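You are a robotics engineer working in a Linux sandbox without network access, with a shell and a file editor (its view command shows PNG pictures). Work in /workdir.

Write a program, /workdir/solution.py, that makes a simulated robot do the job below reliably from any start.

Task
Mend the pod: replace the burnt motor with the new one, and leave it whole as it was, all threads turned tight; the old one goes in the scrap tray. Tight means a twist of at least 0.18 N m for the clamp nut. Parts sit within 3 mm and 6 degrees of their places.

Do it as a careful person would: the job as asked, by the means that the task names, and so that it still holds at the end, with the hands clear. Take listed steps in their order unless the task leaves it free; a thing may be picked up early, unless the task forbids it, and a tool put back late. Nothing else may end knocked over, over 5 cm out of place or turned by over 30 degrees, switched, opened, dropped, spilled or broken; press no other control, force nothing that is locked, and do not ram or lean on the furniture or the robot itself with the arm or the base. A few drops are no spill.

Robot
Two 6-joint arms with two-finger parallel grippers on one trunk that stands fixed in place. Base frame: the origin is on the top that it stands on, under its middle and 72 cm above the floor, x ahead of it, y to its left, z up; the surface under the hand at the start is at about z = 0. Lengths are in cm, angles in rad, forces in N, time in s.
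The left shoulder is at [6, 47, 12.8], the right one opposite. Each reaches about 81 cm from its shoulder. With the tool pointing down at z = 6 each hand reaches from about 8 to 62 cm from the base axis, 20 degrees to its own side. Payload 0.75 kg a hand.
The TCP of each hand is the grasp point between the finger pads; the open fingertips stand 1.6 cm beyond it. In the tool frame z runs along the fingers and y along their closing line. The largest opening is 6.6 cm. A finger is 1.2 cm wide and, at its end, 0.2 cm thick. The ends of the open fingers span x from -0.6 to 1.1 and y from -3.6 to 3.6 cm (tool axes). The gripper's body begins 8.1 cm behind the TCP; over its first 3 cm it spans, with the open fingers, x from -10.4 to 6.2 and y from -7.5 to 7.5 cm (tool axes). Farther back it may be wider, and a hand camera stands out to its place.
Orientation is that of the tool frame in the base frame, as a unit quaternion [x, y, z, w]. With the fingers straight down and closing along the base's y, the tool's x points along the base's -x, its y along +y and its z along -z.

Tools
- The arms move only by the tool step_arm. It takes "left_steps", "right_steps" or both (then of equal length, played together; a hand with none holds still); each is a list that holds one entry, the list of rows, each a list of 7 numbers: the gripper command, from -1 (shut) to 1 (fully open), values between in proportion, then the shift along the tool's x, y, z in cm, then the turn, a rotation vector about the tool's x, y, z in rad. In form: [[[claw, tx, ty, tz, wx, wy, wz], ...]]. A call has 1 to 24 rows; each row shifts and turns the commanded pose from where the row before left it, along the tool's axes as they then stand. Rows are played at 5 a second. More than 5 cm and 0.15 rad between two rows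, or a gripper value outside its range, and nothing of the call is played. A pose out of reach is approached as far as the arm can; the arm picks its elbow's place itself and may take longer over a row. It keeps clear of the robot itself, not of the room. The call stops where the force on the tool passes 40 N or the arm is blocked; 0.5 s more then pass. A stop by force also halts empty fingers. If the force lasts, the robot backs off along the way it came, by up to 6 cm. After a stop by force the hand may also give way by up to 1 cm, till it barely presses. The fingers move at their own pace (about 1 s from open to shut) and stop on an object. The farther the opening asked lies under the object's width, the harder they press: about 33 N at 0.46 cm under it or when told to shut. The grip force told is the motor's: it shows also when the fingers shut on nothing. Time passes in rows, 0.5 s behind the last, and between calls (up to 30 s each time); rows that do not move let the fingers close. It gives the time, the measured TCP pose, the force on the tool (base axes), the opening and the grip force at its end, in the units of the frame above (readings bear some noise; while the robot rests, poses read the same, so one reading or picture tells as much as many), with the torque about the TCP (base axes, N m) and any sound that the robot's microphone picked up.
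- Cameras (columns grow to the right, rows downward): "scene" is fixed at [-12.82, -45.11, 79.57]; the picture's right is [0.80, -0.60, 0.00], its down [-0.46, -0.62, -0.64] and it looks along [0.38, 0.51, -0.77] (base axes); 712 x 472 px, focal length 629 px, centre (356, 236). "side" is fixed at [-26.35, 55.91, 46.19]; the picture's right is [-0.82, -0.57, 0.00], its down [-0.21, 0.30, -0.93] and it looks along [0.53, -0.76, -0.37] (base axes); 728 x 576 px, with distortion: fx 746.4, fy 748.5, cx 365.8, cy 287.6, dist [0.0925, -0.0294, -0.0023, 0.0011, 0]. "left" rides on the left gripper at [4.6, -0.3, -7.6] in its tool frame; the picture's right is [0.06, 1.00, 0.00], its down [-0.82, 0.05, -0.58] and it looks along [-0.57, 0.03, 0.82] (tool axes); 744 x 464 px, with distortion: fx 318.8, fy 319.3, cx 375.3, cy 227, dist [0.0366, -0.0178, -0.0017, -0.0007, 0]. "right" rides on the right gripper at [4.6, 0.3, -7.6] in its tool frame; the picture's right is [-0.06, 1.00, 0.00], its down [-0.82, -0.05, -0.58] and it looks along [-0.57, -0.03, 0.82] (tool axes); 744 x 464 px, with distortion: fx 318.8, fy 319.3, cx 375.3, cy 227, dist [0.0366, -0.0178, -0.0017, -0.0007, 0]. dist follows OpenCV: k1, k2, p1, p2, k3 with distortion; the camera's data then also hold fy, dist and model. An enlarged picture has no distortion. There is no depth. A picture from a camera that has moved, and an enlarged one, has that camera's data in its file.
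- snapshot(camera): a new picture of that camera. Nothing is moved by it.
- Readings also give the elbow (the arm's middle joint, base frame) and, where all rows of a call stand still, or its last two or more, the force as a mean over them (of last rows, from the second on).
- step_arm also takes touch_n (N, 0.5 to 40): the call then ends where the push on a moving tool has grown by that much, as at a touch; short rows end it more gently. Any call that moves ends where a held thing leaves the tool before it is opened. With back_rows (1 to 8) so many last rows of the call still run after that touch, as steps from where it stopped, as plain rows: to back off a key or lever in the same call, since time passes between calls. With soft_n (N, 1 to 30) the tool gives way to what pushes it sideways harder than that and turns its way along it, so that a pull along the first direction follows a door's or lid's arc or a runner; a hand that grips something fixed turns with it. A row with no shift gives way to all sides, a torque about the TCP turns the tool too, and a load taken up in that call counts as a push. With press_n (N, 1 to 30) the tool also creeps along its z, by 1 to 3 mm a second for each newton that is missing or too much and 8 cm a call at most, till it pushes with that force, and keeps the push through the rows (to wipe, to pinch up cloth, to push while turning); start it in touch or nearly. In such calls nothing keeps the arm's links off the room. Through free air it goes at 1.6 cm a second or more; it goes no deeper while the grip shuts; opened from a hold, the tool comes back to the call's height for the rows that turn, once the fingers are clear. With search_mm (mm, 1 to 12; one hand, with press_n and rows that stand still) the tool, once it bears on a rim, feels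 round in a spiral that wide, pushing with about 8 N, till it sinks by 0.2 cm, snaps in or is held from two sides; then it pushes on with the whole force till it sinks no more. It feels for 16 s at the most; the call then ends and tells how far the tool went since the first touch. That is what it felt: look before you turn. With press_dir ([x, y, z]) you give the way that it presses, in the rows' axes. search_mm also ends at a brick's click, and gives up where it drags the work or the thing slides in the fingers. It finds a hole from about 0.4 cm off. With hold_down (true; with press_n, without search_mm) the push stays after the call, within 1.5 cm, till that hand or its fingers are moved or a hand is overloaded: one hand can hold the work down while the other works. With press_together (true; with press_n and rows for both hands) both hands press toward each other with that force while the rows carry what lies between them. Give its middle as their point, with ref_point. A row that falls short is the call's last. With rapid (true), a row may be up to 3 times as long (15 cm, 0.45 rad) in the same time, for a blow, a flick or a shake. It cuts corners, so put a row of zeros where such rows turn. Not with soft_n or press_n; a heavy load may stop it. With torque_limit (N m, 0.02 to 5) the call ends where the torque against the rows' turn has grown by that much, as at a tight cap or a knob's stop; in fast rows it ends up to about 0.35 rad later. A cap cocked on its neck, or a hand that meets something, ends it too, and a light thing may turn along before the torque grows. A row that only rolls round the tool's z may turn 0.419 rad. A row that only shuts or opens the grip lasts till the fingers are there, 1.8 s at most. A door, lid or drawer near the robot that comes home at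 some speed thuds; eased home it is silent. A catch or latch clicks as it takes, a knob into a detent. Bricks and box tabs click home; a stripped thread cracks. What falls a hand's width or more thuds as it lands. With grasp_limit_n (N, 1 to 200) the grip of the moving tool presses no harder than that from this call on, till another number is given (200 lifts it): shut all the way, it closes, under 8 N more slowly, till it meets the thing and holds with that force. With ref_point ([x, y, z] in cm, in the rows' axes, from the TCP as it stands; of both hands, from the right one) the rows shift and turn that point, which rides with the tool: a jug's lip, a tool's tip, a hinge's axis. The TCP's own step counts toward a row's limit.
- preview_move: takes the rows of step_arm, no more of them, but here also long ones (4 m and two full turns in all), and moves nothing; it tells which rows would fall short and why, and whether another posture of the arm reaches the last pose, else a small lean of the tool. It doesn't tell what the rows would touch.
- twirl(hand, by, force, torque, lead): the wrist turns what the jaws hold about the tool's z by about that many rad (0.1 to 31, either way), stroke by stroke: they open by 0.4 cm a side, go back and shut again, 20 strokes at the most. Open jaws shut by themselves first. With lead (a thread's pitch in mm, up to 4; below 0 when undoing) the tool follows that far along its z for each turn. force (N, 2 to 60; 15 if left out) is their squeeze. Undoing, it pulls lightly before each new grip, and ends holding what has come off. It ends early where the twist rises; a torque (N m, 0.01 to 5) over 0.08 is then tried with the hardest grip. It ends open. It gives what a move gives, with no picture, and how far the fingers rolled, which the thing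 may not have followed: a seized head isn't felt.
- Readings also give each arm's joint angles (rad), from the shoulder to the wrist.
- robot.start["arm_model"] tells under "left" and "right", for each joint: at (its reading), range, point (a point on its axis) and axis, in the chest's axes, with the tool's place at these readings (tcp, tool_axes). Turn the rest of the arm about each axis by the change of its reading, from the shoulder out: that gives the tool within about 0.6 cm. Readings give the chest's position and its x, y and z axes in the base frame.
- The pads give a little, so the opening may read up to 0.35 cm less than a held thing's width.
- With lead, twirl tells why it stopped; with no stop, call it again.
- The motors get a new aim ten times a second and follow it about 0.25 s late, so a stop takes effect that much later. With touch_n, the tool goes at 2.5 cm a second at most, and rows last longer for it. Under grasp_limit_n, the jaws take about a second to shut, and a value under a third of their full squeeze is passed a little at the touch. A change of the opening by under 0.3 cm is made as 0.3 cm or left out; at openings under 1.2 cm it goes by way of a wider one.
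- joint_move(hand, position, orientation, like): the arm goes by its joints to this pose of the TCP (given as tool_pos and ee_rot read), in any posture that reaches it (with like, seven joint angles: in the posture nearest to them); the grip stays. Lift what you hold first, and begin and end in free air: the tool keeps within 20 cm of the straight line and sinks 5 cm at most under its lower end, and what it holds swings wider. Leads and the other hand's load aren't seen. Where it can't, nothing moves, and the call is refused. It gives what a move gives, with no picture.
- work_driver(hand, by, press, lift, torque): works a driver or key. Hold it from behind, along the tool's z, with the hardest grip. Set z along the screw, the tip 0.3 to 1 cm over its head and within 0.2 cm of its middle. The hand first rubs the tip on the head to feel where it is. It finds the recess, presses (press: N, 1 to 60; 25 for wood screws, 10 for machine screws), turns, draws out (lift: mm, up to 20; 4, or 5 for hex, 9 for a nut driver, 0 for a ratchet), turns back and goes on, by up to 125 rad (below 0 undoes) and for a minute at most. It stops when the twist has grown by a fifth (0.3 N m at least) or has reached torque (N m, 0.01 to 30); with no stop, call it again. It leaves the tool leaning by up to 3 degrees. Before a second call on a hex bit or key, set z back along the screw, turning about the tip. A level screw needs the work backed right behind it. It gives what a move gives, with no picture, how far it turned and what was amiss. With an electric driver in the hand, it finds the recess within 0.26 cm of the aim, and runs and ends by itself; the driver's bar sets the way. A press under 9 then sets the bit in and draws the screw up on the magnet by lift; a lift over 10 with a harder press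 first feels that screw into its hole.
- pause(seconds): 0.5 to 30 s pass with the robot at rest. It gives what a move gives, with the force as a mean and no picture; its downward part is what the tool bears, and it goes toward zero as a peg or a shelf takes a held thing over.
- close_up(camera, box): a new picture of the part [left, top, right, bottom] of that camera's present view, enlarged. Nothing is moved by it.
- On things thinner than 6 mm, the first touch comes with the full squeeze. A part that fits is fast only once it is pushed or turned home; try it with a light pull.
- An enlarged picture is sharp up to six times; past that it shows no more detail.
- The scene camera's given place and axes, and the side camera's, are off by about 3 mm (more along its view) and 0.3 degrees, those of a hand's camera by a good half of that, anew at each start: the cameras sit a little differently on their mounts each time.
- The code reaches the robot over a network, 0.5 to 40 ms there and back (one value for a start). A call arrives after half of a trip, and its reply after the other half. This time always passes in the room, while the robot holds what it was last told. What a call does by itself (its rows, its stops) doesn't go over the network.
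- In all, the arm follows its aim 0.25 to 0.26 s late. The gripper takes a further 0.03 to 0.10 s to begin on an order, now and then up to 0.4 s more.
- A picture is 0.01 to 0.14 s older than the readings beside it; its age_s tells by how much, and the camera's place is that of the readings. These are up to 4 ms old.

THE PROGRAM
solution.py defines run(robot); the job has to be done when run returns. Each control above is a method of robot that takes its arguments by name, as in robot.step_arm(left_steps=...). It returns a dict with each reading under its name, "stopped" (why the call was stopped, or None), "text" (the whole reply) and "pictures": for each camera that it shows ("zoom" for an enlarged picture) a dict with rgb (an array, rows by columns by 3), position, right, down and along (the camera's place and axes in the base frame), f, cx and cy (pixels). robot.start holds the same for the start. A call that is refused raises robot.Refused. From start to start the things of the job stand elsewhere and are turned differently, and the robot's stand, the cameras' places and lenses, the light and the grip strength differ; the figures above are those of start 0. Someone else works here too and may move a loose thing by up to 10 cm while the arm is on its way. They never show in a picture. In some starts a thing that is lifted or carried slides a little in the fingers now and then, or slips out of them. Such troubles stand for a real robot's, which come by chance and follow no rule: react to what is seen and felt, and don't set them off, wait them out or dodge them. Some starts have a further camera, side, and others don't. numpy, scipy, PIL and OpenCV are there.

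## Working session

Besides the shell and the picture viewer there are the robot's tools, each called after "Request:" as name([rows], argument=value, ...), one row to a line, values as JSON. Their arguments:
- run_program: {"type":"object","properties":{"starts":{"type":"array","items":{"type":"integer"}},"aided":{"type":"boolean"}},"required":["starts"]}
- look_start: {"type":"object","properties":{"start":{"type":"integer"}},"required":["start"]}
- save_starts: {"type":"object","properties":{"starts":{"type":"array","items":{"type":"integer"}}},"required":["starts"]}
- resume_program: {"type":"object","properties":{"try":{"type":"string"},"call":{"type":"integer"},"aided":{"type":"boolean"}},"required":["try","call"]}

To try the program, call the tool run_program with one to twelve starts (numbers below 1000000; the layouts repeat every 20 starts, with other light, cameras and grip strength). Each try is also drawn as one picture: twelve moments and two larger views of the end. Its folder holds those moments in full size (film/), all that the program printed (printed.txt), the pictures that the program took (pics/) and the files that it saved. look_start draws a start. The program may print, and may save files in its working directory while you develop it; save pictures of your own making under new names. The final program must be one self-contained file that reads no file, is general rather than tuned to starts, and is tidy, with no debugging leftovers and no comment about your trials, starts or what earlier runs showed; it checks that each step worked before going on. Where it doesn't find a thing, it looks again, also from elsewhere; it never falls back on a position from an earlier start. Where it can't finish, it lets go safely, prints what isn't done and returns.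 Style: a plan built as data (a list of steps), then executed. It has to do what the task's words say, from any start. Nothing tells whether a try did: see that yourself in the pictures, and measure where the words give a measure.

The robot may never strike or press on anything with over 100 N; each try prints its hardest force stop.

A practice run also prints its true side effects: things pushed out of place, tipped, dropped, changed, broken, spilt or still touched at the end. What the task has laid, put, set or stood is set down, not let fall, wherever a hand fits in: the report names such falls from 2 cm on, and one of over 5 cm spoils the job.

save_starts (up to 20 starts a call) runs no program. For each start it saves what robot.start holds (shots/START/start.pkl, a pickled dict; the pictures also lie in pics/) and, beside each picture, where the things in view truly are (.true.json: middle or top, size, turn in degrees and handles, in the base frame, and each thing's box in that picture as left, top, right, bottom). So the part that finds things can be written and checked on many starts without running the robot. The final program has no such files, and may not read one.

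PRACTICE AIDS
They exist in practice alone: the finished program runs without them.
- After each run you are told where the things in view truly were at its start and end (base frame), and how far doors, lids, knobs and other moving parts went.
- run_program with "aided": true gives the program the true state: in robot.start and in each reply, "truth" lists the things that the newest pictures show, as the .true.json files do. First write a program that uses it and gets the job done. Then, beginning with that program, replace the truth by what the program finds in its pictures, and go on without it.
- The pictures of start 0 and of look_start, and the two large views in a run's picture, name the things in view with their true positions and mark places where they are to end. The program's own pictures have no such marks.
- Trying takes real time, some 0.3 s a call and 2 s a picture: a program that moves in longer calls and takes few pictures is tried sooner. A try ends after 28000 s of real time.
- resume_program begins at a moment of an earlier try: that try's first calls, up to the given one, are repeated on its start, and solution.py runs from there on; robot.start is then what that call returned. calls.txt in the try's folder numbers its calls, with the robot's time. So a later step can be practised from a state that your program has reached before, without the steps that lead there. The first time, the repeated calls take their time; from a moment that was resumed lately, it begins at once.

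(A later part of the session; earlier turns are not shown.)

```bash
cd /workdir; cat src/a_geom.py src/b_shapes.py; cat w/nm.py
```

```text
from collections import namedtuple
from copy import copy
from itertools import chain, cycle, islice, product

import cv2
import numpy as np
from scipy.spatial import ConvexHull
from scipy.spatial.transform import Rotation

# ---------------------------------------------------------------- geometry

UP = np.array([0.0, 0.0, 1.0])
DOWN = np.diag([-1.0, 1.0, -1.0, 1.0])


def pose(at=(0, 0, 0), turn=(0, 0, 0)):
    """A 4 x 4 pose from a position and a rotation vector."""
    matrix = np.eye(4)
    matrix[:3, :3] = Rotation.from_rotvec(turn).as_matrix()
    matrix[:3, 3] = at
    return matrix


def flat(x, y, z, yaw=0.0):
    return pose((x, y, z), (0, 0, yaw))


def raised(matrix, height, way=UP):
    return pose(way * height) @ matrix


def inv(matrix):
    return np.linalg.inv(matrix)


def place(matrix, points):
    return np.asarray(points, float) @ matrix[:3, :3].T + matrix[:3, 3]


def turn_of(matrix):
    return Rotation.from_matrix(matrix[:3, :3]).as_rotvec()


def gap(a, b):
    """Shift and rotation vector from pose a to pose b, in a's axes."""
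    step = inv(a) @ b
    return np.r_[step[:3, 3], turn_of(step)]


def yaw_of(matrix):
    return np.arctan2(matrix[1, 0] - matrix[0, 1], matrix[0, 0] + matrix[1, 1])


def tilt_of(matrix):
    return np.arccos(np.clip(matrix[2, 2], -1, 1))


def levelled(matrix):
    """The nearest pose whose z points straight up."""
    return flat(*matrix[:3, 3], yaw_of(matrix))


def lean_of(tool):
    return tilt_of(tool @ DOWN)


def retreat(tool):
    """The fingers' way in and out: as straight up as their closing line allows."""
    closing = tool[:3, 1]
    way = UP - closing * closing[2] * (abs(closing[2]) > 0.15)
    return way / norm(way)


def wrap(angle):
    return (angle + np.pi) % (2 * np.pi) - np.pi


def norm(vector):
    return np.linalg.norm(vector, axis=-1)


# ---------------------------------------------------------------- shapes of the things

COLOURS = {
    "mat": (75, 160, 155), "wood": (205, 165, 115), "plate": (170, 165, 165), "dark": (55, 52, 52),
    "paper": (215, 205, 200), "red": (190, 42, 32), "brass": (150, 108, 35), "yellow": (190, 160, 35),
    "green": (40, 140, 70), "bore": (65, 45, 15), "burnt": (70, 52, 45), "scorch": (115, 72, 45), "steel": (100, 100, 98), "chrome": (155, 152, 150), "finger": (32, 30, 28),
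}


class Solid:
    """A convex piece of a thing. Only a traced piece's outline is looked for in pictures."""

    def __init__(self, colour, points, traced=True):
        hull = ConvexHull(points)
        self.colour, self.traced = colour, traced
        self.points = np.asarray(points, float)[hull.vertices]
        self.faces = np.unique(hull.equations.round(6), axis=0)


class Cluster:
    """Placed solids, gathered for quick tests of distance."""

    def __init__(self, bodies):
        pieces = [(place(where, solid.points), solid.faces @ inv(where)) for solids, where in bodies for solid in solids]
        self.points, self.faces = (np.concatenate(column) for column in zip(*pieces))
        self.first_points, self.first_faces = (np.cumsum([0, *map(len, column[:-1])]) for column in zip(*pieces))

    def outside(self, other, where):
        heights = place(where, other.points) @ self.faces[:, :3].T + self.faces[:, 3]
        return np.maximum.reduceat(np.minimum.reduceat(heights, other.first_points, 0), self.first_faces, 1)

    def room(self, points):
        """How far each point is from the nearest solid; it errs on the short side."""
        return np.maximum.reduceat(points @ self.faces[:, :3].T + self.faces[:, 3], self.first_faces, -1).min(-1)

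    def clearance(self, other, where):
        """The least room between this and another cluster at a pose; it errs on the short side."""
        return np.maximum(self.outside(other, where), other.outside(self, inv(where)).T).min()


def block(xs, ys, zs, corner=0.0, edge=0.0):
    """Corner points of a box with rounded upright corners and rounded level edges."""
    arc = np.linspace(0, np.pi / 2, 4 if corner else 1)
    points = []
    for lean in np.linspace(0, np.pi / 2, 3 if edge else 1):
        radius, drop = corner - edge * (1 - np.cos(lean)), edge * (1 - np.sin(lean))
        for x, to_x in zip(xs, (-1, 1)):
            for y, to_y in zip(ys, (-1, 1)):
                for z in (zs[0] + drop, zs[1] - drop):
                    points += [(x + to_x * (radius * np.cos(a) - corner), y + to_y * (radius * np.sin(a) - corner), z)
                               for a in arc]
    return np.array(points)


def turned(x, y, profile, sides=20):
    """Points of an upright round piece; profile lists (radius, height)."""
    around = np.linspace(0, 2 * np.pi, sides, endpoint=False)
    return np.array([(x + r * np.cos(a), y + r * np.sin(a), z) for r, z in profile for a in around])


def lying(points):
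    """Lays an upright piece down along y."""
    return points[:, [0, 2, 1]]


def can(profile):
    """Points of a motor's body along y: round, with a flat above and below; profile lists (y, inset)."""
    arc = np.linspace(-1, 1, 7) * np.arcsin(1.1 / 1.4)
    return np.array([(side * (1.4 - inset) * np.cos(a), y, 1.1 + (1.4 - inset) * np.sin(a))
                     for side in (-1, 1) for a in arc for y, inset in profile])


def mirrored(colour, points, traced=True, axis=0):
    return [Solid(colour, points * np.where(np.arange(3) == axis, side, 1), traced) for side in (-1, 1)]


def motor(cap, body):
    return [Solid(cap, can([(-2.8, 0.13), (-2.7, 0.02), (-2.25, 0.02)])),
            Solid(body, can([(-2.25, 0), (1.2, 0)]), body != "steel"),
            Solid(body, lying(turned(0, 1.1, [(0.45, 1.2), (0.45, 1.5)], 8)), False),
            Solid("brass", lying(turned(0, 1.1, [(0.39, 1.5), (0.39, 3.22)], 12))),
            *mirrored("brass", block((0.77, 0.83), (-3.3, -2.8), (0.9, 1.3)), False)]


def fingers(opening):
    """The two fingers in the tool's frame."""
    tip = np.array([(x, y, 1.57) for x in (-0.105, 0.89) for y in (-0.01, 0.16)]
                   + [(x, y, -2.0) for x in (-1.37, 1.55) for y in (0.33, 1.9)])
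    shank = np.array([(x, y, -1.7) for x in (-1.4, 1.7) for y in (0.25, 2.0)]
                     + [(x, y, -6.5) for x in (-3.2, 3.0) for y in (0.3, 3.0)])
    apart = (0, opening / 2, 0)
    return mirrored("finger", tip + apart, True, 1) + mirrored("finger", shank + apart, False, 1)


PALM = [Solid("finger", block((-11, 6.8), (-8.1, 8.1), (-14, -7.6))),
        Solid("finger", block((2.5, 7), (-2.3, 2.3), (-9, -6.5)))]
MAT = [Solid("mat", block((-100, 100), (-100, 100), (-5, 0)), False)]
MAT_HEIGHT = 2.0
# The leaflet leans back from the board's far edge.
LEAFLET = [Solid("paper", [(x, y, z) for x, z in ((0.5, 0), (14, 26.5), (20, 0)) for y in (-60, 60)], False)]

# The pod's frame stands on the mat under the middle of the clamp; y runs along the motor to the gearbox.
POD = [*mirrored("wood", block((3.84, 4.84), (-5.03, 5.03), (0, 1))),
       *mirrored("wood", block((-2.73, 2.73), (7.04, 8.04), (0, 1)), axis=1),
       Solid("plate", block((-3.79, 3.79), (-6.99, 6.99), (0, 1.2), 0.4, 0.1)),
       *mirrored("dark", block((0.746, 2.74), (1.03, 6.19), (1.1, 4.2), 0.1, 0.1)),
       Solid("dark", block((-0.746, 0.746), (3.1, 6.19), (1.1, 4.19)), False),
       Solid("paper", block((-2.0, 2.0), (3.3, 5.9), (4.2, 4.21))),
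       Solid("yellow", block((-0.8, 0.8), (-6.71, -5.81), (1.1, 2.1), 0.1, 0.1)),
       Solid("dark", block((-1.6, 1.6), (-3.655, 1.1), (1.1, 1.4))),
       Solid("dark", block((-1.45, 1.45), (-3.655, -3.45), (1.1, 2.05))),
       *mirrored("dark", block((1.45, 1.69), (-3.585, -2.8), (1.1, 2.16))),
       *mirrored("dark", block((1.45, 1.69), (-0.19, 0.92), (1.1, 2.16))),
       *mirrored("steel", turned(2.8, 0, [(0.65, 1.1), (0.65, 3.5)], 10), False),
       Solid("steel", turned(-2.8, 0, [(0.27, 3.5), (0.27, 4.5), (0.15, 4.75)], 8), False),
       Solid("steel", turned(2.8, 0, [(0.3, 3.5), (0.3, 4.85), (0.17, 5.0)], 8), False),
       Solid("dark", turned(3.45, 4.0, [(3.25, 5.4), (3.25, 7.8)], 12)[:, ::-1], False),
       Solid("steel", turned(3.45, 4.0, [(0.3, 2.7), (0.3, 5.4)], 6)[:, ::-1], False)]

# Each part's frame lies in the middle of its underside.
NUT = [Solid("brass", turned(0, 0, [(1.27, 0.25), (1.27, 1.5)], 32)),
       Solid("brass", turned(0, 0, [(0.9, 0), (0.9, 0.25)], 16), False),
       Solid("bore", turned(0, 0, [(0.303, 1.5), (0.303, 1.505)], 16)),
       Solid("bore", turned(0, 0, [(0.303, -0.005), (0.303, 0)], 16))]
CLAMP = [Solid("red", block((-3.7, 3.7), (-1, 1), (0, 0.6), 0.4, 0.08)),
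         Solid("red", block((-1.29, 1.29), (-1, 1), (0.4, 1.4), 0.12, 0.12)),
         *mirrored("dark", turned(2.8, 0, [(0.34, 0.6), (0.34, 0.61)], 12))]
TRAY = [Solid("yellow", block((-5.3, 5.3), (-6.3, 6.3), (0, 0.4)), False),
        *mirrored("yellow", block((4.9, 5.3), (-6.3, 6.3), (0, 2.4))),
        *mirrored("yellow", block((-5.3, 5.3), (5.9, 6.3), (0, 2.4)), axis=1)]
NEW_MOTOR = [*motor("green", "steel"), Solid("paper", block((-0.7, 0.7), (-1.91, 0.71), (2.2, 2.22))),
             *(Solid("chrome", block((-0.86, 0.86), (-2.15, 1.13), heights)) for heights in ((-0.01, 0), (2.2, 2.21)))]

SHAPES = {"pod": POD, "tray": TRAY, "nut": NUT, "clamp": CLAMP, "burnt motor": motor("dark", "burnt"), "new motor": NEW_MOTOR}
SEATS = {"nut": flat(2.8, 0, 4.2), "clamp": flat(0, 0, 3.6),
         "burnt motor": flat(0, -0.6, 1.4), "new motor": flat(0, -0.6, 1.4)}
# How high the nut stands over its seat where it leaves the thread, and how far it rises in a turn.
THREAD, PITCH = 0.6, 0.1
# The turn that leaves a part's outline much the same.
TWINS = {"nut": pose((0, 0, 1.5), (np.pi, 0, 0)), "clamp": flat(0, 0, 0, np.pi),
         "burnt motor": pose((0, 0, 2.2), (0, np.pi, 0)), "new motor": pose((0, 0, 2.2), (0, np.pi, 0))}
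# Lines along the new motor's label: three through its print, then two through its blank margins.
LABEL = np.array([[(x, y, 2.22) for y in np.linspace(-1.6, 0.4, 41)] for x in (-0.15, 0, 0.15, -0.48, 0.48)])
# Circles on the nut's underside: the inner ones lie on its collar, the outer ones about the collar's edge.
RINGS = np.array([turned(0, 0, [(radius, 0)], 48) for radius in np.linspace(0.56, 1.0, 12)])


def resting(name, turn):
    """A part that is turned so, with its lowest point on the mat at the base frame's origin."""
    return raised(turn, MAT_HEIGHT - min(place(turn, solid.points)[:, 2].min() for solid in SHAPES[name]))
exec(open('/workdir/dev.py').read())
import sys,re
def model(c,r=0.9,traced=True):
    return [Solid("brass", turned(0, 0, [(1.27, c), (1.27, 1.5)], 32)), Solid("brass", turned(0, 0, [(r, 0), (r, c)], 16), traced),
       Solid("bore", turned(0, 0, [(0.303, 1.5), (0.303, 1.505)], 16)), Solid("bore", turned(0, 0, [(0.303, -0.005), (0.303, 0)], 16))]
MODELS={'old':NUT,'c.2':model(.2),'c.3':model(.3),'c.3u':model(.3,traced=False),'c.4':model(.4)}
res={}
for run in sys.argv[1:]:
  for d in sorted(glob.glob('runs/%s_*'%run)):
    for f in sorted(glob.glob(d+'/p*.pkl')):
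        m=pickle.load(open(f,'rb'))
        if 'part' not in m or m['part'][0]!='nut' or not m.get('truth'): continue
        T={t['name']:t for t in m['truth'] if 'centre' in t}
        if 'clamp nut' not in T: continue
        v,m=load(f[:-4]); v.pose=m['pose']; v.foreground=[(fingers(m['opening']),inv(m['mount']))]
        b=Bench(); b.places=dict(m['places']); t=T['clamp nut']; z=t['centre'][2]-0.75
        kind='held' if m['held'] else 'stud' if z>5 else 'mat'
        if kind=='stud':
            ph=(-(t['yaw']+90)/360*0.1+0.1*0)%0.1; ph=((t['yaw']+90)/3600)%0.1
            z=min((6.2+ph+0.1*k for k in range(-1,8)),key=lambda c:abs(c-z))
        if t['tilt']>5: continue
        for k,M in MODELS.items():
            fit=match(v,M,[m['guess']],m['slack'],b.bodies('nut'),9 if m['slack']==SEATED else 36,3)
            res.setdefault((kind,m['cam'],k),[]).append((fit.where[2,3]-z,fit.share,fit.count,*(fit.where[:2,3]-(m['places']['pod']@SEATS['nut'])[:2,3])*(kind=='stud')))
for k in sorted(res):
    a=np.array(res[k]); print(k,len(a),'dz %.3f +- %.3f'%(a[:,0].mean(),a[:,0].std()),'share %.2f min %.2f'%(a[:,1].mean(),a[:,1].min()),'count %.0f min %d'%(a[:,2].mean(),a[:,2].min()),'xy',a[:,3:].mean(0),a[:,3:].std(0))
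```

```bash
cd /workdir; cat src/d_arm.py src/e_bench.py
```

```text
# ---------------------------------------------------------------- the arms

JOINTS = [0, 1, 3, 4, 5, 6]
FULL_OPENING = 6.6
FINGERTIPS = np.array([0.39, 0, 1.57])
WRIST = pose((0, 0, -20))
TRUNK = 19.5
SPARE = np.array([0.1, 0.1, 0.1, 0.1, 0.1, 0.3])
MOUNTS = {"left": pose((4.655, -0.285, -7.605), (-0.4900, -0.4614, 1.4595)),
          "right": pose((4.655, 0.285, -7.605), (-0.4688, -0.4978, 1.5744))}


class Trouble(Exception):
    """A step didn't work as it should."""


def hand(opening, *load):
    return Cluster([(fingers(opening) + PALM, np.eye(4)), *load])


class Arm:
    """One arm. Its poses are true ones: the readings, corrected by what its camera has seen."""

    def __init__(self, robot, side):
        self.robot, self.side = robot, side
        model = robot.start["arm_model"][side]
        self.home, self.limits, self.pivots, self.axes = (
            np.array(model[key], float)[JOINTS] for key in ("at", "range", "point", "axis"))
        # The last joint is counted about the tool's z on either arm.
        self.senses = np.r_[np.ones(5), np.sign(self.axes[5] @ model["tool_axes"][2])]
        self.axes *= (self.senses / norm(self.axes))[:, None]
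        self.home, self.limits = self.home * self.senses, np.sort(self.limits * self.senses[:, None])
        self.tool = pose(model["tcp"], Rotation.from_matrix(np.transpose(model["tool_axes"])).as_rotvec())
        self.chest = pose(robot.start["chest position"],
                          Rotation.from_matrix(np.transpose(robot.start["chest axes"])).as_rotvec())
        self.shoulder = place(self.chest, self.pivots[1])
        self.mount, self.calibrated = MOUNTS[side], False
        self.error = np.zeros(6)
        self.claw, self.grasp = 1.0, FULL_OPENING
        self.held, self.load = None, None
        self.note(robot.start)
        self.aim = self.joints

    def note(self, reply):
        self.reply = reply
        self.read = pose(self.reading("tool_pos"), Rotation.from_quat(self.reading("ee_rot")).as_rotvec())
        self.joints = self.reading("joint angles")[JOINTS] * self.senses
        self.opening = float(self.reading("grip_width"))

    def reading(self, name):
        return np.array(self.reply[f"{self.side}_{name}"], float)

    @property
    def pose(self):
        return self.shifted(self.read, self.error)

    @property
    def emptied(self):
        """Whether what the fingers held has left them."""
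        return self.held and self.opening < min(1.0, self.grasp / 2)

    @property
    def band(self):
        """How far each joint's aim has to lead before its friction lets it move."""
        return np.array([0.002, 0.0004 * self.distance(self.read), 0.006, 0.003, 0.003, 0.003])

    def distance(self, where):
        return norm(where[:2, 3] - self.shoulder[:2])

    def outward(self, where):
        return np.r_[where[:2, 3] - self.shoulder[:2], 0] / self.distance(where)

    @staticmethod
    def shifted(where, error):
        result = pose(turn=error[3:]) @ where
        result[:3, 3] = where[:3, 3] + error[:3]
        return result

    def correct(self, true_pose):
        self.error = np.r_[true_pose[:3, 3] - self.read[:3, 3], turn_of(true_pose @ inv(self.read))]

    def forward(self, joints):
        """The tool's pose at these joint angles, and how it changes with each."""
        link, pivots, axes = self.chest, [], []
        for pivot, axis, angle in zip(self.pivots, self.axes, joints - self.home):
            pivots.append(place(link, pivot))
            axes.append(link[:3, :3] @ axis)
            hinge = pose(turn=axis * angle)
            hinge[:3, 3] = pivot - hinge[:3, :3] @ pivot
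            link = link @ hinge
        tool = link @ self.tool
        return tool, np.vstack([np.cross(axes, tool[:3, 3] - pivots).T, np.transpose(axes)])

    def posture(self, goal, near=None, margin=0.0):
        """The joint angles for a true pose, or None where it is out of reach."""
        aim = self.forward(self.joints)[0] @ inv(self.read) @ self.shifted(goal, -self.error)
        joints, weights = self.joints if near is None else near, np.array([1, 1, 1, 20, 20, 20])
        for _ in range(40):
            tool, slopes = self.forward(joints)
            miss = np.r_[aim[:3, 3] - tool[:3, 3], turn_of(aim @ inv(tool))] * weights
            if norm(miss) < 2e-3:
                joints = np.r_[joints[:5], wrap(joints[5])]
                room = np.minimum(joints - self.limits[:, 0], self.limits[:, 1] - joints)
                return joints if np.all(room > margin) else None
            slopes = slopes * weights[:, None]
            step = np.linalg.solve(slopes.T @ slopes + 0.3 * np.eye(6), slopes.T @ miss)
            joints = joints + step * min(1.0, 0.4 / np.abs(step[:5]).max())
        return None

    def reaches(self, goal):
        """Whether there is reach to spare at a pose and above it, with the wrist well bent and clear of the trunk."""
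        wrist = goal @ WRIST
        postures = (self.posture(pose(self.outward(goal) + UP * height) @ goal, margin=SPARE) for height in (4, 0))
        return (norm(wrist[:2, 3]) > TRUNK + 8 * np.sin(lean_of(goal)) and norm(goal[:2, 3]) > TRUNK - 5 and self.distance(wrist) < 60
                and all(joints is not None and abs(joints[3]) < 1.3 and joints[4] > 0.5 for joints in postures))

    def leaned(self, where):
        """The pose, with the tool leaning outward as far as it takes to get there."""
        for angle in np.arange(0, 0.5, 0.05):
            trial = self.shifted(where, np.r_[0, 0, 0, angle * np.cross(self.outward(where), (0, 0, 1))])
            if self.posture(trial, margin=0.03) is not None:
                return trial
        return where

    def postures(self, poses):
        path = []
        for where in poses:
            path.append(self.posture(where, path[-1] if path else None))
            if path[-1] is None:
                raise Trouble(f"the {self.side} hand can't reach {np.round(where[:3, 3], 1)}")
        return path

    def way(self, goal, pace):
        """True poses along the straight way to a goal, the turn shared out among the joints."""
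        start, end = self.joints, self.postures([goal])[0]
        count = int(max(norm(goal[:3, 3] - self.pose[:3, 3]) / pace, abs(end[5] - start[5]) / 0.12)) + 1
        fix, poses = self.read @ inv(self.forward(start)[0]), []
        for share in np.arange(1, count + 1) / count:
            poses.append(self.shifted(fix @ self.forward(start + share * (end - start))[0], self.error))
            poses[-1][:3, 3] = self.pose[:3, 3] + share * (goal[:3, 3] - self.pose[:3, 3])
        return poses

    def play(self, rows, **options):
        """Plays rows; tells whether they were stopped."""
        for first in range(0, len(rows), 24):
            steps = [[self.claw, *map(float, row)] for row in rows[first:first + 24]]
            try:
                self.note(self.robot.step_arm(**{f"{self.side}_steps": [steps]}, **options))
            except self.robot.Refused as refusal:
                raise Trouble(f"a move was refused: {refusal}") from None
            short = "out of reach" in self.reply["text"]
            if self.reply["stopped"] or short:
                self.aim = self.joints
            if self.emptied:
                raise Trouble(f"the {self.held} left the fingers")
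            if short:
                raise Trouble(f"the {self.side} hand fell short")
            if self.reply["stopped"]:
                return True
        return False

    def steer(self, aims):
        """Takes the joints' aims through these values. Rows count to 0.01 cm, so what is rounded off is carried on."""
        command, rows = self.forward(self.aim)[0], []
        for aim in aims:
            goal = self.forward(aim)[0]
            step = gap(command, goal)
            for left in range(int(max(norm(step[:3]) / 4.8, norm(step[3:]) / 0.145)) + 1, 0, -1):
                step = gap(command, goal) / left
                rows.append(np.r_[step[:3].round(2), step[3:].round(4)])
                command = command @ pose(rows[-1][:3], rows[-1][3:])
        if self.play(rows):
            raise Trouble(f"the {self.side} hand met something")
        self.aim = aims[-1]

    def follow(self, poses):
        """Goes through true poses in free air, leading each joint by what its friction holds back."""
        start, path, lead, aims = self.joints, self.postures(poses), self.aim - self.joints, []
        for before, joints in zip([start] + path, path):
            lead = np.where(np.abs(joints - before) > 0.2 * self.band / len(path), np.sign(joints - before) * self.band, lead)
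            aims += [joints + lead] if aims else [(self.aim + start + lead) / 2, start + lead, joints + lead]
        self.steer(aims)
        moved, lag = self.joints - start, np.clip(self.aim - self.joints, -self.band, self.band)
        self.aim = self.joints + np.where((np.abs(moved) > 0.004) & (moved * lead > 0), lead, lag)

    def move(self, goal, pace=0.2):
        self.follow(self.way(goal, pace))

    def off(self, goal, point=FINGERTIPS):
        """How far a point of the tool is from where the goal puts it."""
        return place(self.pose, point) - place(goal, point)

    def slopes(self, point):
        """How a point of the tool moves with each joint."""
        tool, slopes = self.forward(self.joints)
        return slopes[:3] + np.cross(slopes[3:].T, tool[:3, :3] @ point).T

    def nudge(self, step):
        """Changes the joints' aims a little, and slowly, since quick rows shake the arm; tells how far they moved."""
        start, count = self.joints, int(np.abs(step).max() / 0.004) + 1
        self.steer([self.aim + step * (number + 1) / count for number in range(count)])
        return self.joints - start

    def settle(self, goal, level=0.05, height=0.15, point=FINGERTIPS):
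        """Brings a point of the tool to within level sideways and height upright of where the goal puts it.

        The last millimetres are left to elbow and wrist, which stick least.
        """
        for _ in range(3):
            shift = self.off(goal, point)
            if norm(shift[:2]) < 0.3 and abs(shift[2]) < max(0.3, height) and norm(gap(self.pose, goal)[3:]) < 0.025:
                break
            self.move(goal)
        moved = np.zeros(6)
        for _ in range(10):
            shift, roll = self.off(goal, point), gap(self.pose, goal)[5]
            if norm(shift[:2]) < level and abs(shift[2]) < height and abs(roll) < 0.012:
                break
            slopes, step = self.slopes(point), np.zeros(6)
            if abs(shift[2]) > 0.7 * height:
                step[2] = np.clip(-shift[2] / slopes[2, 2], -0.02, 0.02)
            step[3:5] = np.linalg.solve(slopes[:2, 3:5], -shift[:2] - slopes[:2, 2] * step[2])
            step[5] = roll * (abs(roll) > 0.006)
            moved = self.nudge(0.8 * step + 0.0015 * np.sign(step) * ((np.abs(step) > 0.0012) & (moved * step <= 0)))

    def glide(self, goal, point=FINGERTIPS, push=8, way=UP):
        """Goes straight along a way, or against it, to a goal in short steps; tells whether it got there.

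        It gives up where it is held back with a force of push, and then takes that push back.
        """
        height = self.off(goal, point) @ way
        sense, count = -np.sign(height), int(abs(height) / 0.25) + 1
        first, last = self.postures([raised(goal, height + sense * 0.25 * steps, way) for steps in (0, count)])
        step, forces = (last - first) / count, []
        lead = np.where(np.abs(step) > 0.04 * self.band, np.sign(step) * self.band, self.aim - self.joints)
        self.steer([self.aim + (self.joints + lead - self.aim) * share for share in (0.33, 0.67)] + [self.joints + lead])
        for _ in range(count + 7):
            shift = self.off(goal, point)
            aside, left = shift - way * (shift @ way), -sense * shift @ way
            behind = sense * height + left
            forces.append(-sense * self.reading("contact_force") @ way)
            print('      glide off', shift, 'behind %.2f' % behind, 'lag', (self.aim - self.joints) * 1000, self.reading('contact_force'))  #dbg
            if behind > push / 10 or (behind > 0 and forces[-1] > max(push, np.median(forces[:2]) + push - 4)):
                self.nudge(-step * behind / 0.25)
                return False
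            if left < 0.08:
                return True
            planned, fix = np.clip(left, 0.12, 0.25), np.zeros(6)
            if norm(aside) > 0.06 and forces[-1] < 6:
                fix[3:5] = -0.5 * np.linalg.solve(self.slopes(point)[:2, 3:5], np.clip(aside[:2], -0.2, 0.2))
            self.nudge(step * planned / 0.25 + fix)
            height += sense * planned
        return False

    def roll(self, to, pace=0.3, **options):
        """Turns the last joint to an angle; tells whether it was stopped."""
        angle = np.clip(to, *self.limits[5] + (0.1, -0.1)) - self.aim[5]
        count, aim = int(abs(angle) / pace) + 1, self.aim
        stopped = self.play([[0, 0, 0, 0, 0, round(angle / count, 4)]] * count, **options)
        self.aim = np.r_[aim[:5], self.joints[5] if stopped else aim[5] + angle]
        return stopped

    def grip(self, opening, force=200):
        self.claw = float(np.clip(2 * opening / FULL_OPENING - 1, -1, 1))
        self.play([np.zeros(6)] * 2, grasp_limit_n=force)
        self.grasp = self.opening

    def picture(self):
        view = View(self.robot.snapshot(camera=self.side)["pictures"][self.side], self.side)
        view.pose = self.pose @ self.mount
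        view.foreground = [(fingers(self.opening), inv(self.mount))]
        return view

    def calibrate(self):
        """Finds how the camera sits on the hand, from where it sees the empty fingers."""
        view = self.picture()
        view.foreground = []
        guesses = [raised(self.pose, depth, view.pose[:3, 2]) for depth in (-0.6, -0.3, 0, 0.3, 0.6)]
        fit = match(view, fingers(self.opening), guesses, (0.3, 0.3, 0.3, 0.002, 0.002, 0.002), [], 21, len(guesses))
        print('   mount', self.side, gap(self.pose, fit.where), round(fit.share, 2), fit.count)  #dbg
        if fit.share > 0.6:
            self.mount, self.calibrated = inv(fit.where) @ view.pose, True

    def outfit(self):
        """The hand, with what it holds, as a cluster in the tool's frame."""
        return hand(self.opening, *[(SHAPES[self.held], self.load)] if self.held else [])

# ---------------------------------------------------------------- what is known of the bench

# The colours by which a thing is spotted, and about where on the thing they lie.
CUES = {"pod": (["red"], (0, 0, 4.4)), "tray": (["yellow"], (0, 0, 1.2)),
        "nut": (["brass"], (0, 0, 0.75)), "clamp": (["red"], (0, 0, 0.5)),
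        "burnt motor": (["scorch", "brass"], (0, -0.3, 1.1)), "new motor": (["paper", "green"], (0, -0.6, 1.1))}
# How far a thing may be off its expected pose: along and about the base's axes.
SEATED = (0.1, 0.1, 0.3, 0.02, 0.02, 0.03)
HELD = (0.25, 0.25, 0.25, 0.1, 0.1, 0.1)
LYING = (2, 2, 0.3, 0.03, 0.03, 0.3)
FALLEN = (2, 2, 0.7, 0.3, 0.3, 0.3)


def tumbles(name):
    """The ways that a fallen part may be turned."""
    if name == "nut":
        angles = [(yaw, tilt, 0) for tilt in range(0, 181, 22) for yaw in range(0, 360, 24 if 30 < tilt < 150 else 60)]
    elif name == "clamp":
        angles = product(range(0, 180, 15), range(-44, 45, 22), (0, 35, -35, 90, -90, 145, -145, 180))
    else:
        angles = product(range(0, 360, 15), range(-44, 45, 22), (0, 60, -60))
    return [pose(turn=turn) for turn in Rotation.from_euler("ZXY" if "motor" in name else "ZYX", list(angles), True).as_rotvec()]


def rolled_to_label(view, where):
    """The new motor's pose with the label where its print shows; where none shows, the label faces away."""
    def strokes(trial):
        changes = np.abs(np.diff(view.brightness(trial, LABEL)))
        return (np.median(changes[:3]) - 2 * changes[3:].mean()) * (view.facing(trial) > 0.25)

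    trials = [where @ pose((0, 0, 1.1), (0, roll, 0)) @ pose((0, 0, -1.1)) for roll in np.radians(np.arange(0, 360, 3))]
    best = max(trials, key=strokes)
    if strokes(best) < 0.011:
        return min(where, where @ TWINS["new motor"], key=view.facing)
    return min(best, *trials[::60], key=lambda trial: norm(gap(best, trial)[3:]) + 0.2 * (trial is best))


def turned_to_collar(view, where, last):
    """The nut's pose with the collar where its edge shows; seen from the side, the nut is taken to point as it last did."""
    toward, away = sorted((where, where @ TWINS["nut"]), key=view.facing)
    changes = np.abs(np.diff(cv2.blur(view.brightness(toward, RINGS), (3, 1)), axis=0))
    print('     collar %.4f facing %.2f' % (np.median(changes[6:].max(0) - changes[:4].max(0)), view.facing(away)))  #dbg
    if view.facing(away) > 0.65:
        where = toward if np.median(changes[6:].max(0) - changes[:4].max(0)) > 0.007 else away
    elif where[:3, 2] @ last[:3, 2] < -0.5:
        where = where @ TWINS["nut"]
    return flat(*where[:3, 3], np.arctan2(where[1, 2], where[0, 2])) @ pose(turn=(0, tilt_of(where), 0))


def usual(name, fit, last):
    """Of the poses in which a part looks as in a fit, the one that its marks show, or the nearest to upright and to its last."""
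    if name == "new motor":
        return rolled_to_label(fit.view, fit.where)
    if name == "nut":
        return turned_to_collar(fit.view, fit.where, last)
    return max(fit.where, fit.where @ TWINS[name], key=lambda twin: 3 * twin[2, 2] + twin[:3, 0] @ last[:3, 0])


class Bench:
    """Where the things stand or were last known to be, in the base frame."""

    def __init__(self):
        self.places = {}
        self.board = np.zeros((0, 2), np.float32)

    def bodies(self, *without):
        return [(MAT, flat(0, 0, MAT_HEIGHT))] + [(SHAPES[name], where) for name, where in self.places.items() if name not in without]

    def obstacles(self, *without):
        leaflet = [(LEAFLET, flat(self.board[:, 0].max(), 0, 0))] if "pod" in self.places else []
        return Cluster(self.bodies(*without) + leaflet)

    def seat(self, name):
        return self.places["pod"] @ SEATS[name]

    def is_seated(self, name):
        off = gap(self.seat(name), self.places[name])
        return norm(off[:3]) < 0.2 and (tilt_of(self.places[name]) if name == "nut" else norm(off[3:])) < 0.08

    def destination(self, name, where):
        """The pose that a part has to be brought to from the given one."""
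        if name == "burnt motor":
            return flat(*self.places["tray"][:2, 3], MAT_HEIGHT + 0.4, yaw_of(where))
        if name == "nut":
            return raised(flat(*self.seat(name)[:3, 3], yaw_of(where)), THREAD - 0.05)
        return self.seat(name) @ pose((0, -0.03 * (name == "clamp"), 0))

    def note_board(self, view):
        rows, columns = np.nonzero(view.mat()[::3, ::3])
        if len(rows) > 100:
            points = view.on_level(np.c_[columns, rows] * 3, MAT_HEIGHT)[:, :2]
            self.board = cv2.convexHull(np.r_[self.board, points].astype(np.float32))[:, 0]

    def inset(self, point):
        """How far a point lies inside the board's edge."""
        return cv2.pointPolygonTest(self.board, (float(point[0]), float(point[1])), True) if len(self.board) else 0.0

    def candidates(self, view, name):
        """Points where a thing may lie: patches of its colours and islands on the mat, mainly those clear of known things."""
        colours, point = CUES[name]
        size = max(3, int(view.scale(view.on_level(view.size / 2, MAT_HEIGHT)) * (6 if name == "tray" else 1.2)))
        back, found = inv(view.pose), []
        known = [(solids, back @ where) for solids, where in self.bodies(name)]
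        for image in [view.likeness(colour, size) for colour in colours] + [view.islands(size)] * (name in SEATS):
            middles = view.on_level(peaks(image, size), MAT_HEIGHT + point[2])
            middles = middles[[self.inset(middle) > -1 for middle in middles]]
            middles = middles[first_hit(view.foreground, place(back, middles))[0] < 0]
            behind, _ = first_hit(known, place(back, middles))
            for middle in (*middles[behind <= 0][:2], *middles[behind > 0][:1]):
                if all(norm(middle - other) > 1.5 for other in found):
                    found.append(middle)
        return found

    def spot(self, view, name, middle):
        """Looks for a thing that lies upright on the mat about a point, turned any way."""
        yaws = np.radians(np.arange(0, {"nut": 1, "clamp": 180, "tray": 180}.get(name, 360), 10))
        guesses = [flat(*middle, yaw) @ pose(np.negative(CUES[name][1])) for yaw in yaws]
        guesses += [guesses[0] @ TWINS["nut"]] * (name == "nut")
        reach = 3 * int((1.7 if name == "tray" else 0.7) * view.scale(middle) + 1)
        mounted = [Solid(solid.colour, place(SEATS[part], solid.points), solid.traced)
                   for part in ("clamp", "nut", "burnt motor") for solid in SHAPES[part]] if name == "pod" else []
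        fit = match(view, SHAPES[name] + mounted, guesses, LYING, self.bodies(name), reach, 3)
        return Fit(flat(*fit.where[:2, 3], MAT_HEIGHT, yaw_of(fit.where)), fit.share, fit.count, view)

    def spot_seated(self, view, name):
        heights = (0, THREAD / 2, THREAD) if name == "nut" else (0,)
        return match(view, SHAPES[name], [raised(self.seat(name), height) for height in heights], SEATED, self.bodies(name), 6)

    def spot_fallen(self, view, name, middle):
        """Looks for a part that has come to rest in any pose, on whatever lies in the line of sight to a point."""
        others, solids = self.bodies(name), SHAPES[name]
        things, shape = Cluster(others), Cluster([(solids, np.eye(4))])
        line = np.linspace(view.pose[:3, 3], middle, 100)
        middle = line[np.argmax(np.r_[things.room(line[:-1]) < 0.9, True])]
        guesses = [pose(middle) @ turn @ pose(np.negative(CUES[name][1])) for turn in tumbles(name)]
        rough = view.reduced(max(1.0, view.scale(middle) / (14 if name == "nut" else 9)))
        fits = [match(view, solids, [fit.where], FALLEN, others, 3, 1)
                for fit in matches(rough, solids, guesses, FALLEN, others, 21, 24)[:6]]
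        print('     fallen', ['%.2f/%d room %.1f tilt %.0f' % (fit.share, fit.count, things.clearance(shape, fit.where), np.degrees(tilt_of(fit.where))) for fit in fits])  #dbg
        return [fit for fit in fits if -0.9 < things.clearance(shape, fit.where) < 0.7]

    def spots(self):
        """Points all over the mat."""
        low, high = self.board.min(0), self.board.max(0)
        points = product(np.arange(low[0], high[0], 1.0), np.arange(low[1], high[1], 1.5))
        return np.array([point for point in points if self.inset(point) > 2.5])

    def free(self, name, spots, room):
        """Those poses in which a part has this much room all round."""
        things, shape = Cluster(self.bodies(name)[1:]), Cluster([(SHAPES[name], np.eye(4))])
        return (spot for spot in spots
                if things.room(spot[:3, 3]) > room and min(map(self.inset, place(spot, shape.points[::4]))) > room
                and things.clearance(shape, spot) > room)

    def detours(self, name, start, end):
        """Points to pass so that a carried part is more over the open mat than on the straight way, the best first."""
        things, around = Cluster(self.bodies(name)[1:]), np.radians(np.arange(0, 360, 15))
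        ring = place(self.places["pod"], np.c_[1.5 + 11 * np.cos(around), 12 * np.sin(around), 0 * around])[:, :2]

        def risk(*corners):
            total = 0
            for a, b in zip(corners, corners[1:]):
                points = np.array([(*point, MAT_HEIGHT + z) for point in np.linspace(a, b, 20) for z in (1, 3, 5, 7)])
                total += norm(b - a) * (1 + 12 * np.mean(things.room(points) < 1.5))
            return total

        risks = np.array([risk(start, point, end) for point in ring])
        return [ring[k] for k in np.argsort(risks) if risks[k] < 0.8 * risk(start, end) and self.inset(ring[k]) > 2]


def clear_height(things, outfit, where, room, way=UP):
    """How far the hand has to be lifted from a pose to have this much room."""
    height = 0.0
    while height < 15 and (lack := room - things.clearance(outfit, raised(where, height, way))) > 0:
        height += max(lack, 0.1)
    return height
```

```bash
cd /workdir; cat w/show.py; cat dev.py; python3 w/show.py runs/035_start320 716 755; grep -n -A1 "p716\|p755" runs/035_start320/log.txt | cut -c1-260
```

```text
exec(open('/workdir/dev.py').read())
import sys
run=sys.argv[1]; ims=[]
for n in sys.argv[2:]:
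    v,d=load('runs/%s/p%04d'%(run,int(n))); b=Bench()
    if 'pose' not in d: ims.append(v.raw[:,:,::-1].copy()); continue
    b.places=dict(d['places'])
    if 'part' in d: b.places[d['part'][0]]=d['part'][1]
    bodies=[(g,inv(d['pose'])@w) for g,w in b.bodies()]+[(fingers(d['opening']),inv(d['mount']))]
    im=draw(v,bodies,1.25); cv2.putText(im,n,(10,30),0,1,(0,255,255),2); ims.append(im)
tile(ims,2 if len(ims)>1 else 1)
import glob, pickle, json, os
for _f in sorted(glob.glob('/workdir/src/[a-e]_*.py')):
    exec(compile(open(_f).read(), _f, 'exec'))
np.set_printoptions(precision=3, suppress=True, linewidth=170)
def load(name):
    """name without extension -> (View, meta)"""
    rgb = cv2.imread(name + '.png')[:, :, ::-1].copy()
    if os.path.exists(name + '.pkl'):
        d = pickle.load(open(name + '.pkl', 'rb')); pic = dict(d['pic'])
    else:
        d = {}; pic = json.load(open(name + '.json'))
    pic['rgb'] = rgb
    v = View(pic, d.get('cam')); v.raw = rgb
    return v, d
def tool_of(r, h):
    return pose(r[h + '_tool_pos'], Rotation.from_quat(r[h + '_ee_rot']).as_rotvec())
def draw(view, bodies, scale=1, img=None, unit=1.0, only=None):
    im = cv2.resize(view.raw[:, :, ::-1], None, fx=scale, fy=scale, interpolation=cv2.INTER_CUBIC) if img is None else img
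    for i, (s, w) in enumerate(bodies):
        if only is not None and i not in only: continue
        o = Outline(view, s, w, bodies[:i] + bodies[i + 1:], 4.0 * unit)
        if not len(o.points): continue
        px = view.pixels(place(w, o.points))
        off, c = o.edges(view, px, round(3 * unit))
        for p, ok in zip(px, (np.abs(off) < 1.5 * unit) & (c > 0.2)):
            cv2.circle(im, tuple(np.round(((p + 0.5) * scale - 0.5) * 8).astype(int).tolist()), 8, (0, 255, 0) if ok else (255, 0, 255), -1, cv2.LINE_AA, 3)
    return im
def tile(ims, cols, name='w/t.png', scale=1.0):
    h = max(i.shape[0] for i in ims); w = max(i.shape[1] for i in ims)
    ims = [cv2.copyMakeBorder(i, 0, h - i.shape[0], 0, w - i.shape[1], 0) for i in ims]
    while len(ims) % cols: ims.append(ims[0] * 0)
    im = np.vstack([np.hstack(ims[r:r + cols]) for r in range(0, len(ims), cols)])
    cv2.imwrite('/workdir/' + name, cv2.resize(im, None, fx=scale, fy=scale, interpolation=cv2.INTER_AREA) if scale != 1 else im)
def wire(view, bodies, scale=1, img=None, col=(0, 255, 255)):
    im = cv2.resize(view.raw[:, :, ::-1], None, fx=scale, fy=scale, interpolation=cv2.INTER_CUBIC) if img is None else img
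    for solids, w in bodies:
        for s in solids:
            P = place(w, s.points)
            if P[:, 2].min() < 1: continue
            px = (view.pixels(P) + 0.5) * scale - 0.5
            cv2.polylines(im, [np.round(cv2.convexHull(px.astype(np.float32)) * 8).astype(np.int32)], True, col, 1, cv2.LINE_AA, 3)
    return im
596:   look p716 r 0.67/51 tcp [  6.35 -13.68   4.62] yaw -66 err [-0.1  -1.07 -0.11] [ 0.44  2.37 -0.32] w 3.37
597-   sight nut 0.28/18 moved [-0.44 -0.17 -0.01] [-0.5  -0.28 -0.07] in pod [  5.49 -12.94   1.49] [ 120.57 -133.48    0.88] | true [  5.9 -12.8   0.8] yaw 189.0 tilt 180
--
632:   look p755 r 0.64/21 tcp [  6.36 -13.79   4.72] yaw -67 err [-0.17 -1.34 -0.26] [ 1.42  1.93 -0.49] w 3.37
633-   sight nut 0.29/19 moved [-0.36 -0.39 -0.  ] [-0.48 -3.02 -0.18] in pod [  5.48 -13.17   1.5 ] [131.45 119.42   2.99] | true [  5.9 -12.8   0.8] yaw 189.0 tilt 180[ WARN:0@0.326] global loadsave.cpp:275 findDecoder imread_('runs/runs/035_start320/p0716.png'): can't open/read file: check file path/integrity
Traceback (most recent call last):
  File "/workdir/w/show.py", line 5, in <module>
    v,d=load('runs/%s/p%04d'%(run,int(n))); b=Bench()
        ~~~~^^^^^^^^^^^^^^^^^^^^^^^^^^^^^^
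  File "<string>", line 7, in load
TypeError: 'NoneType' object is not subscriptable
```

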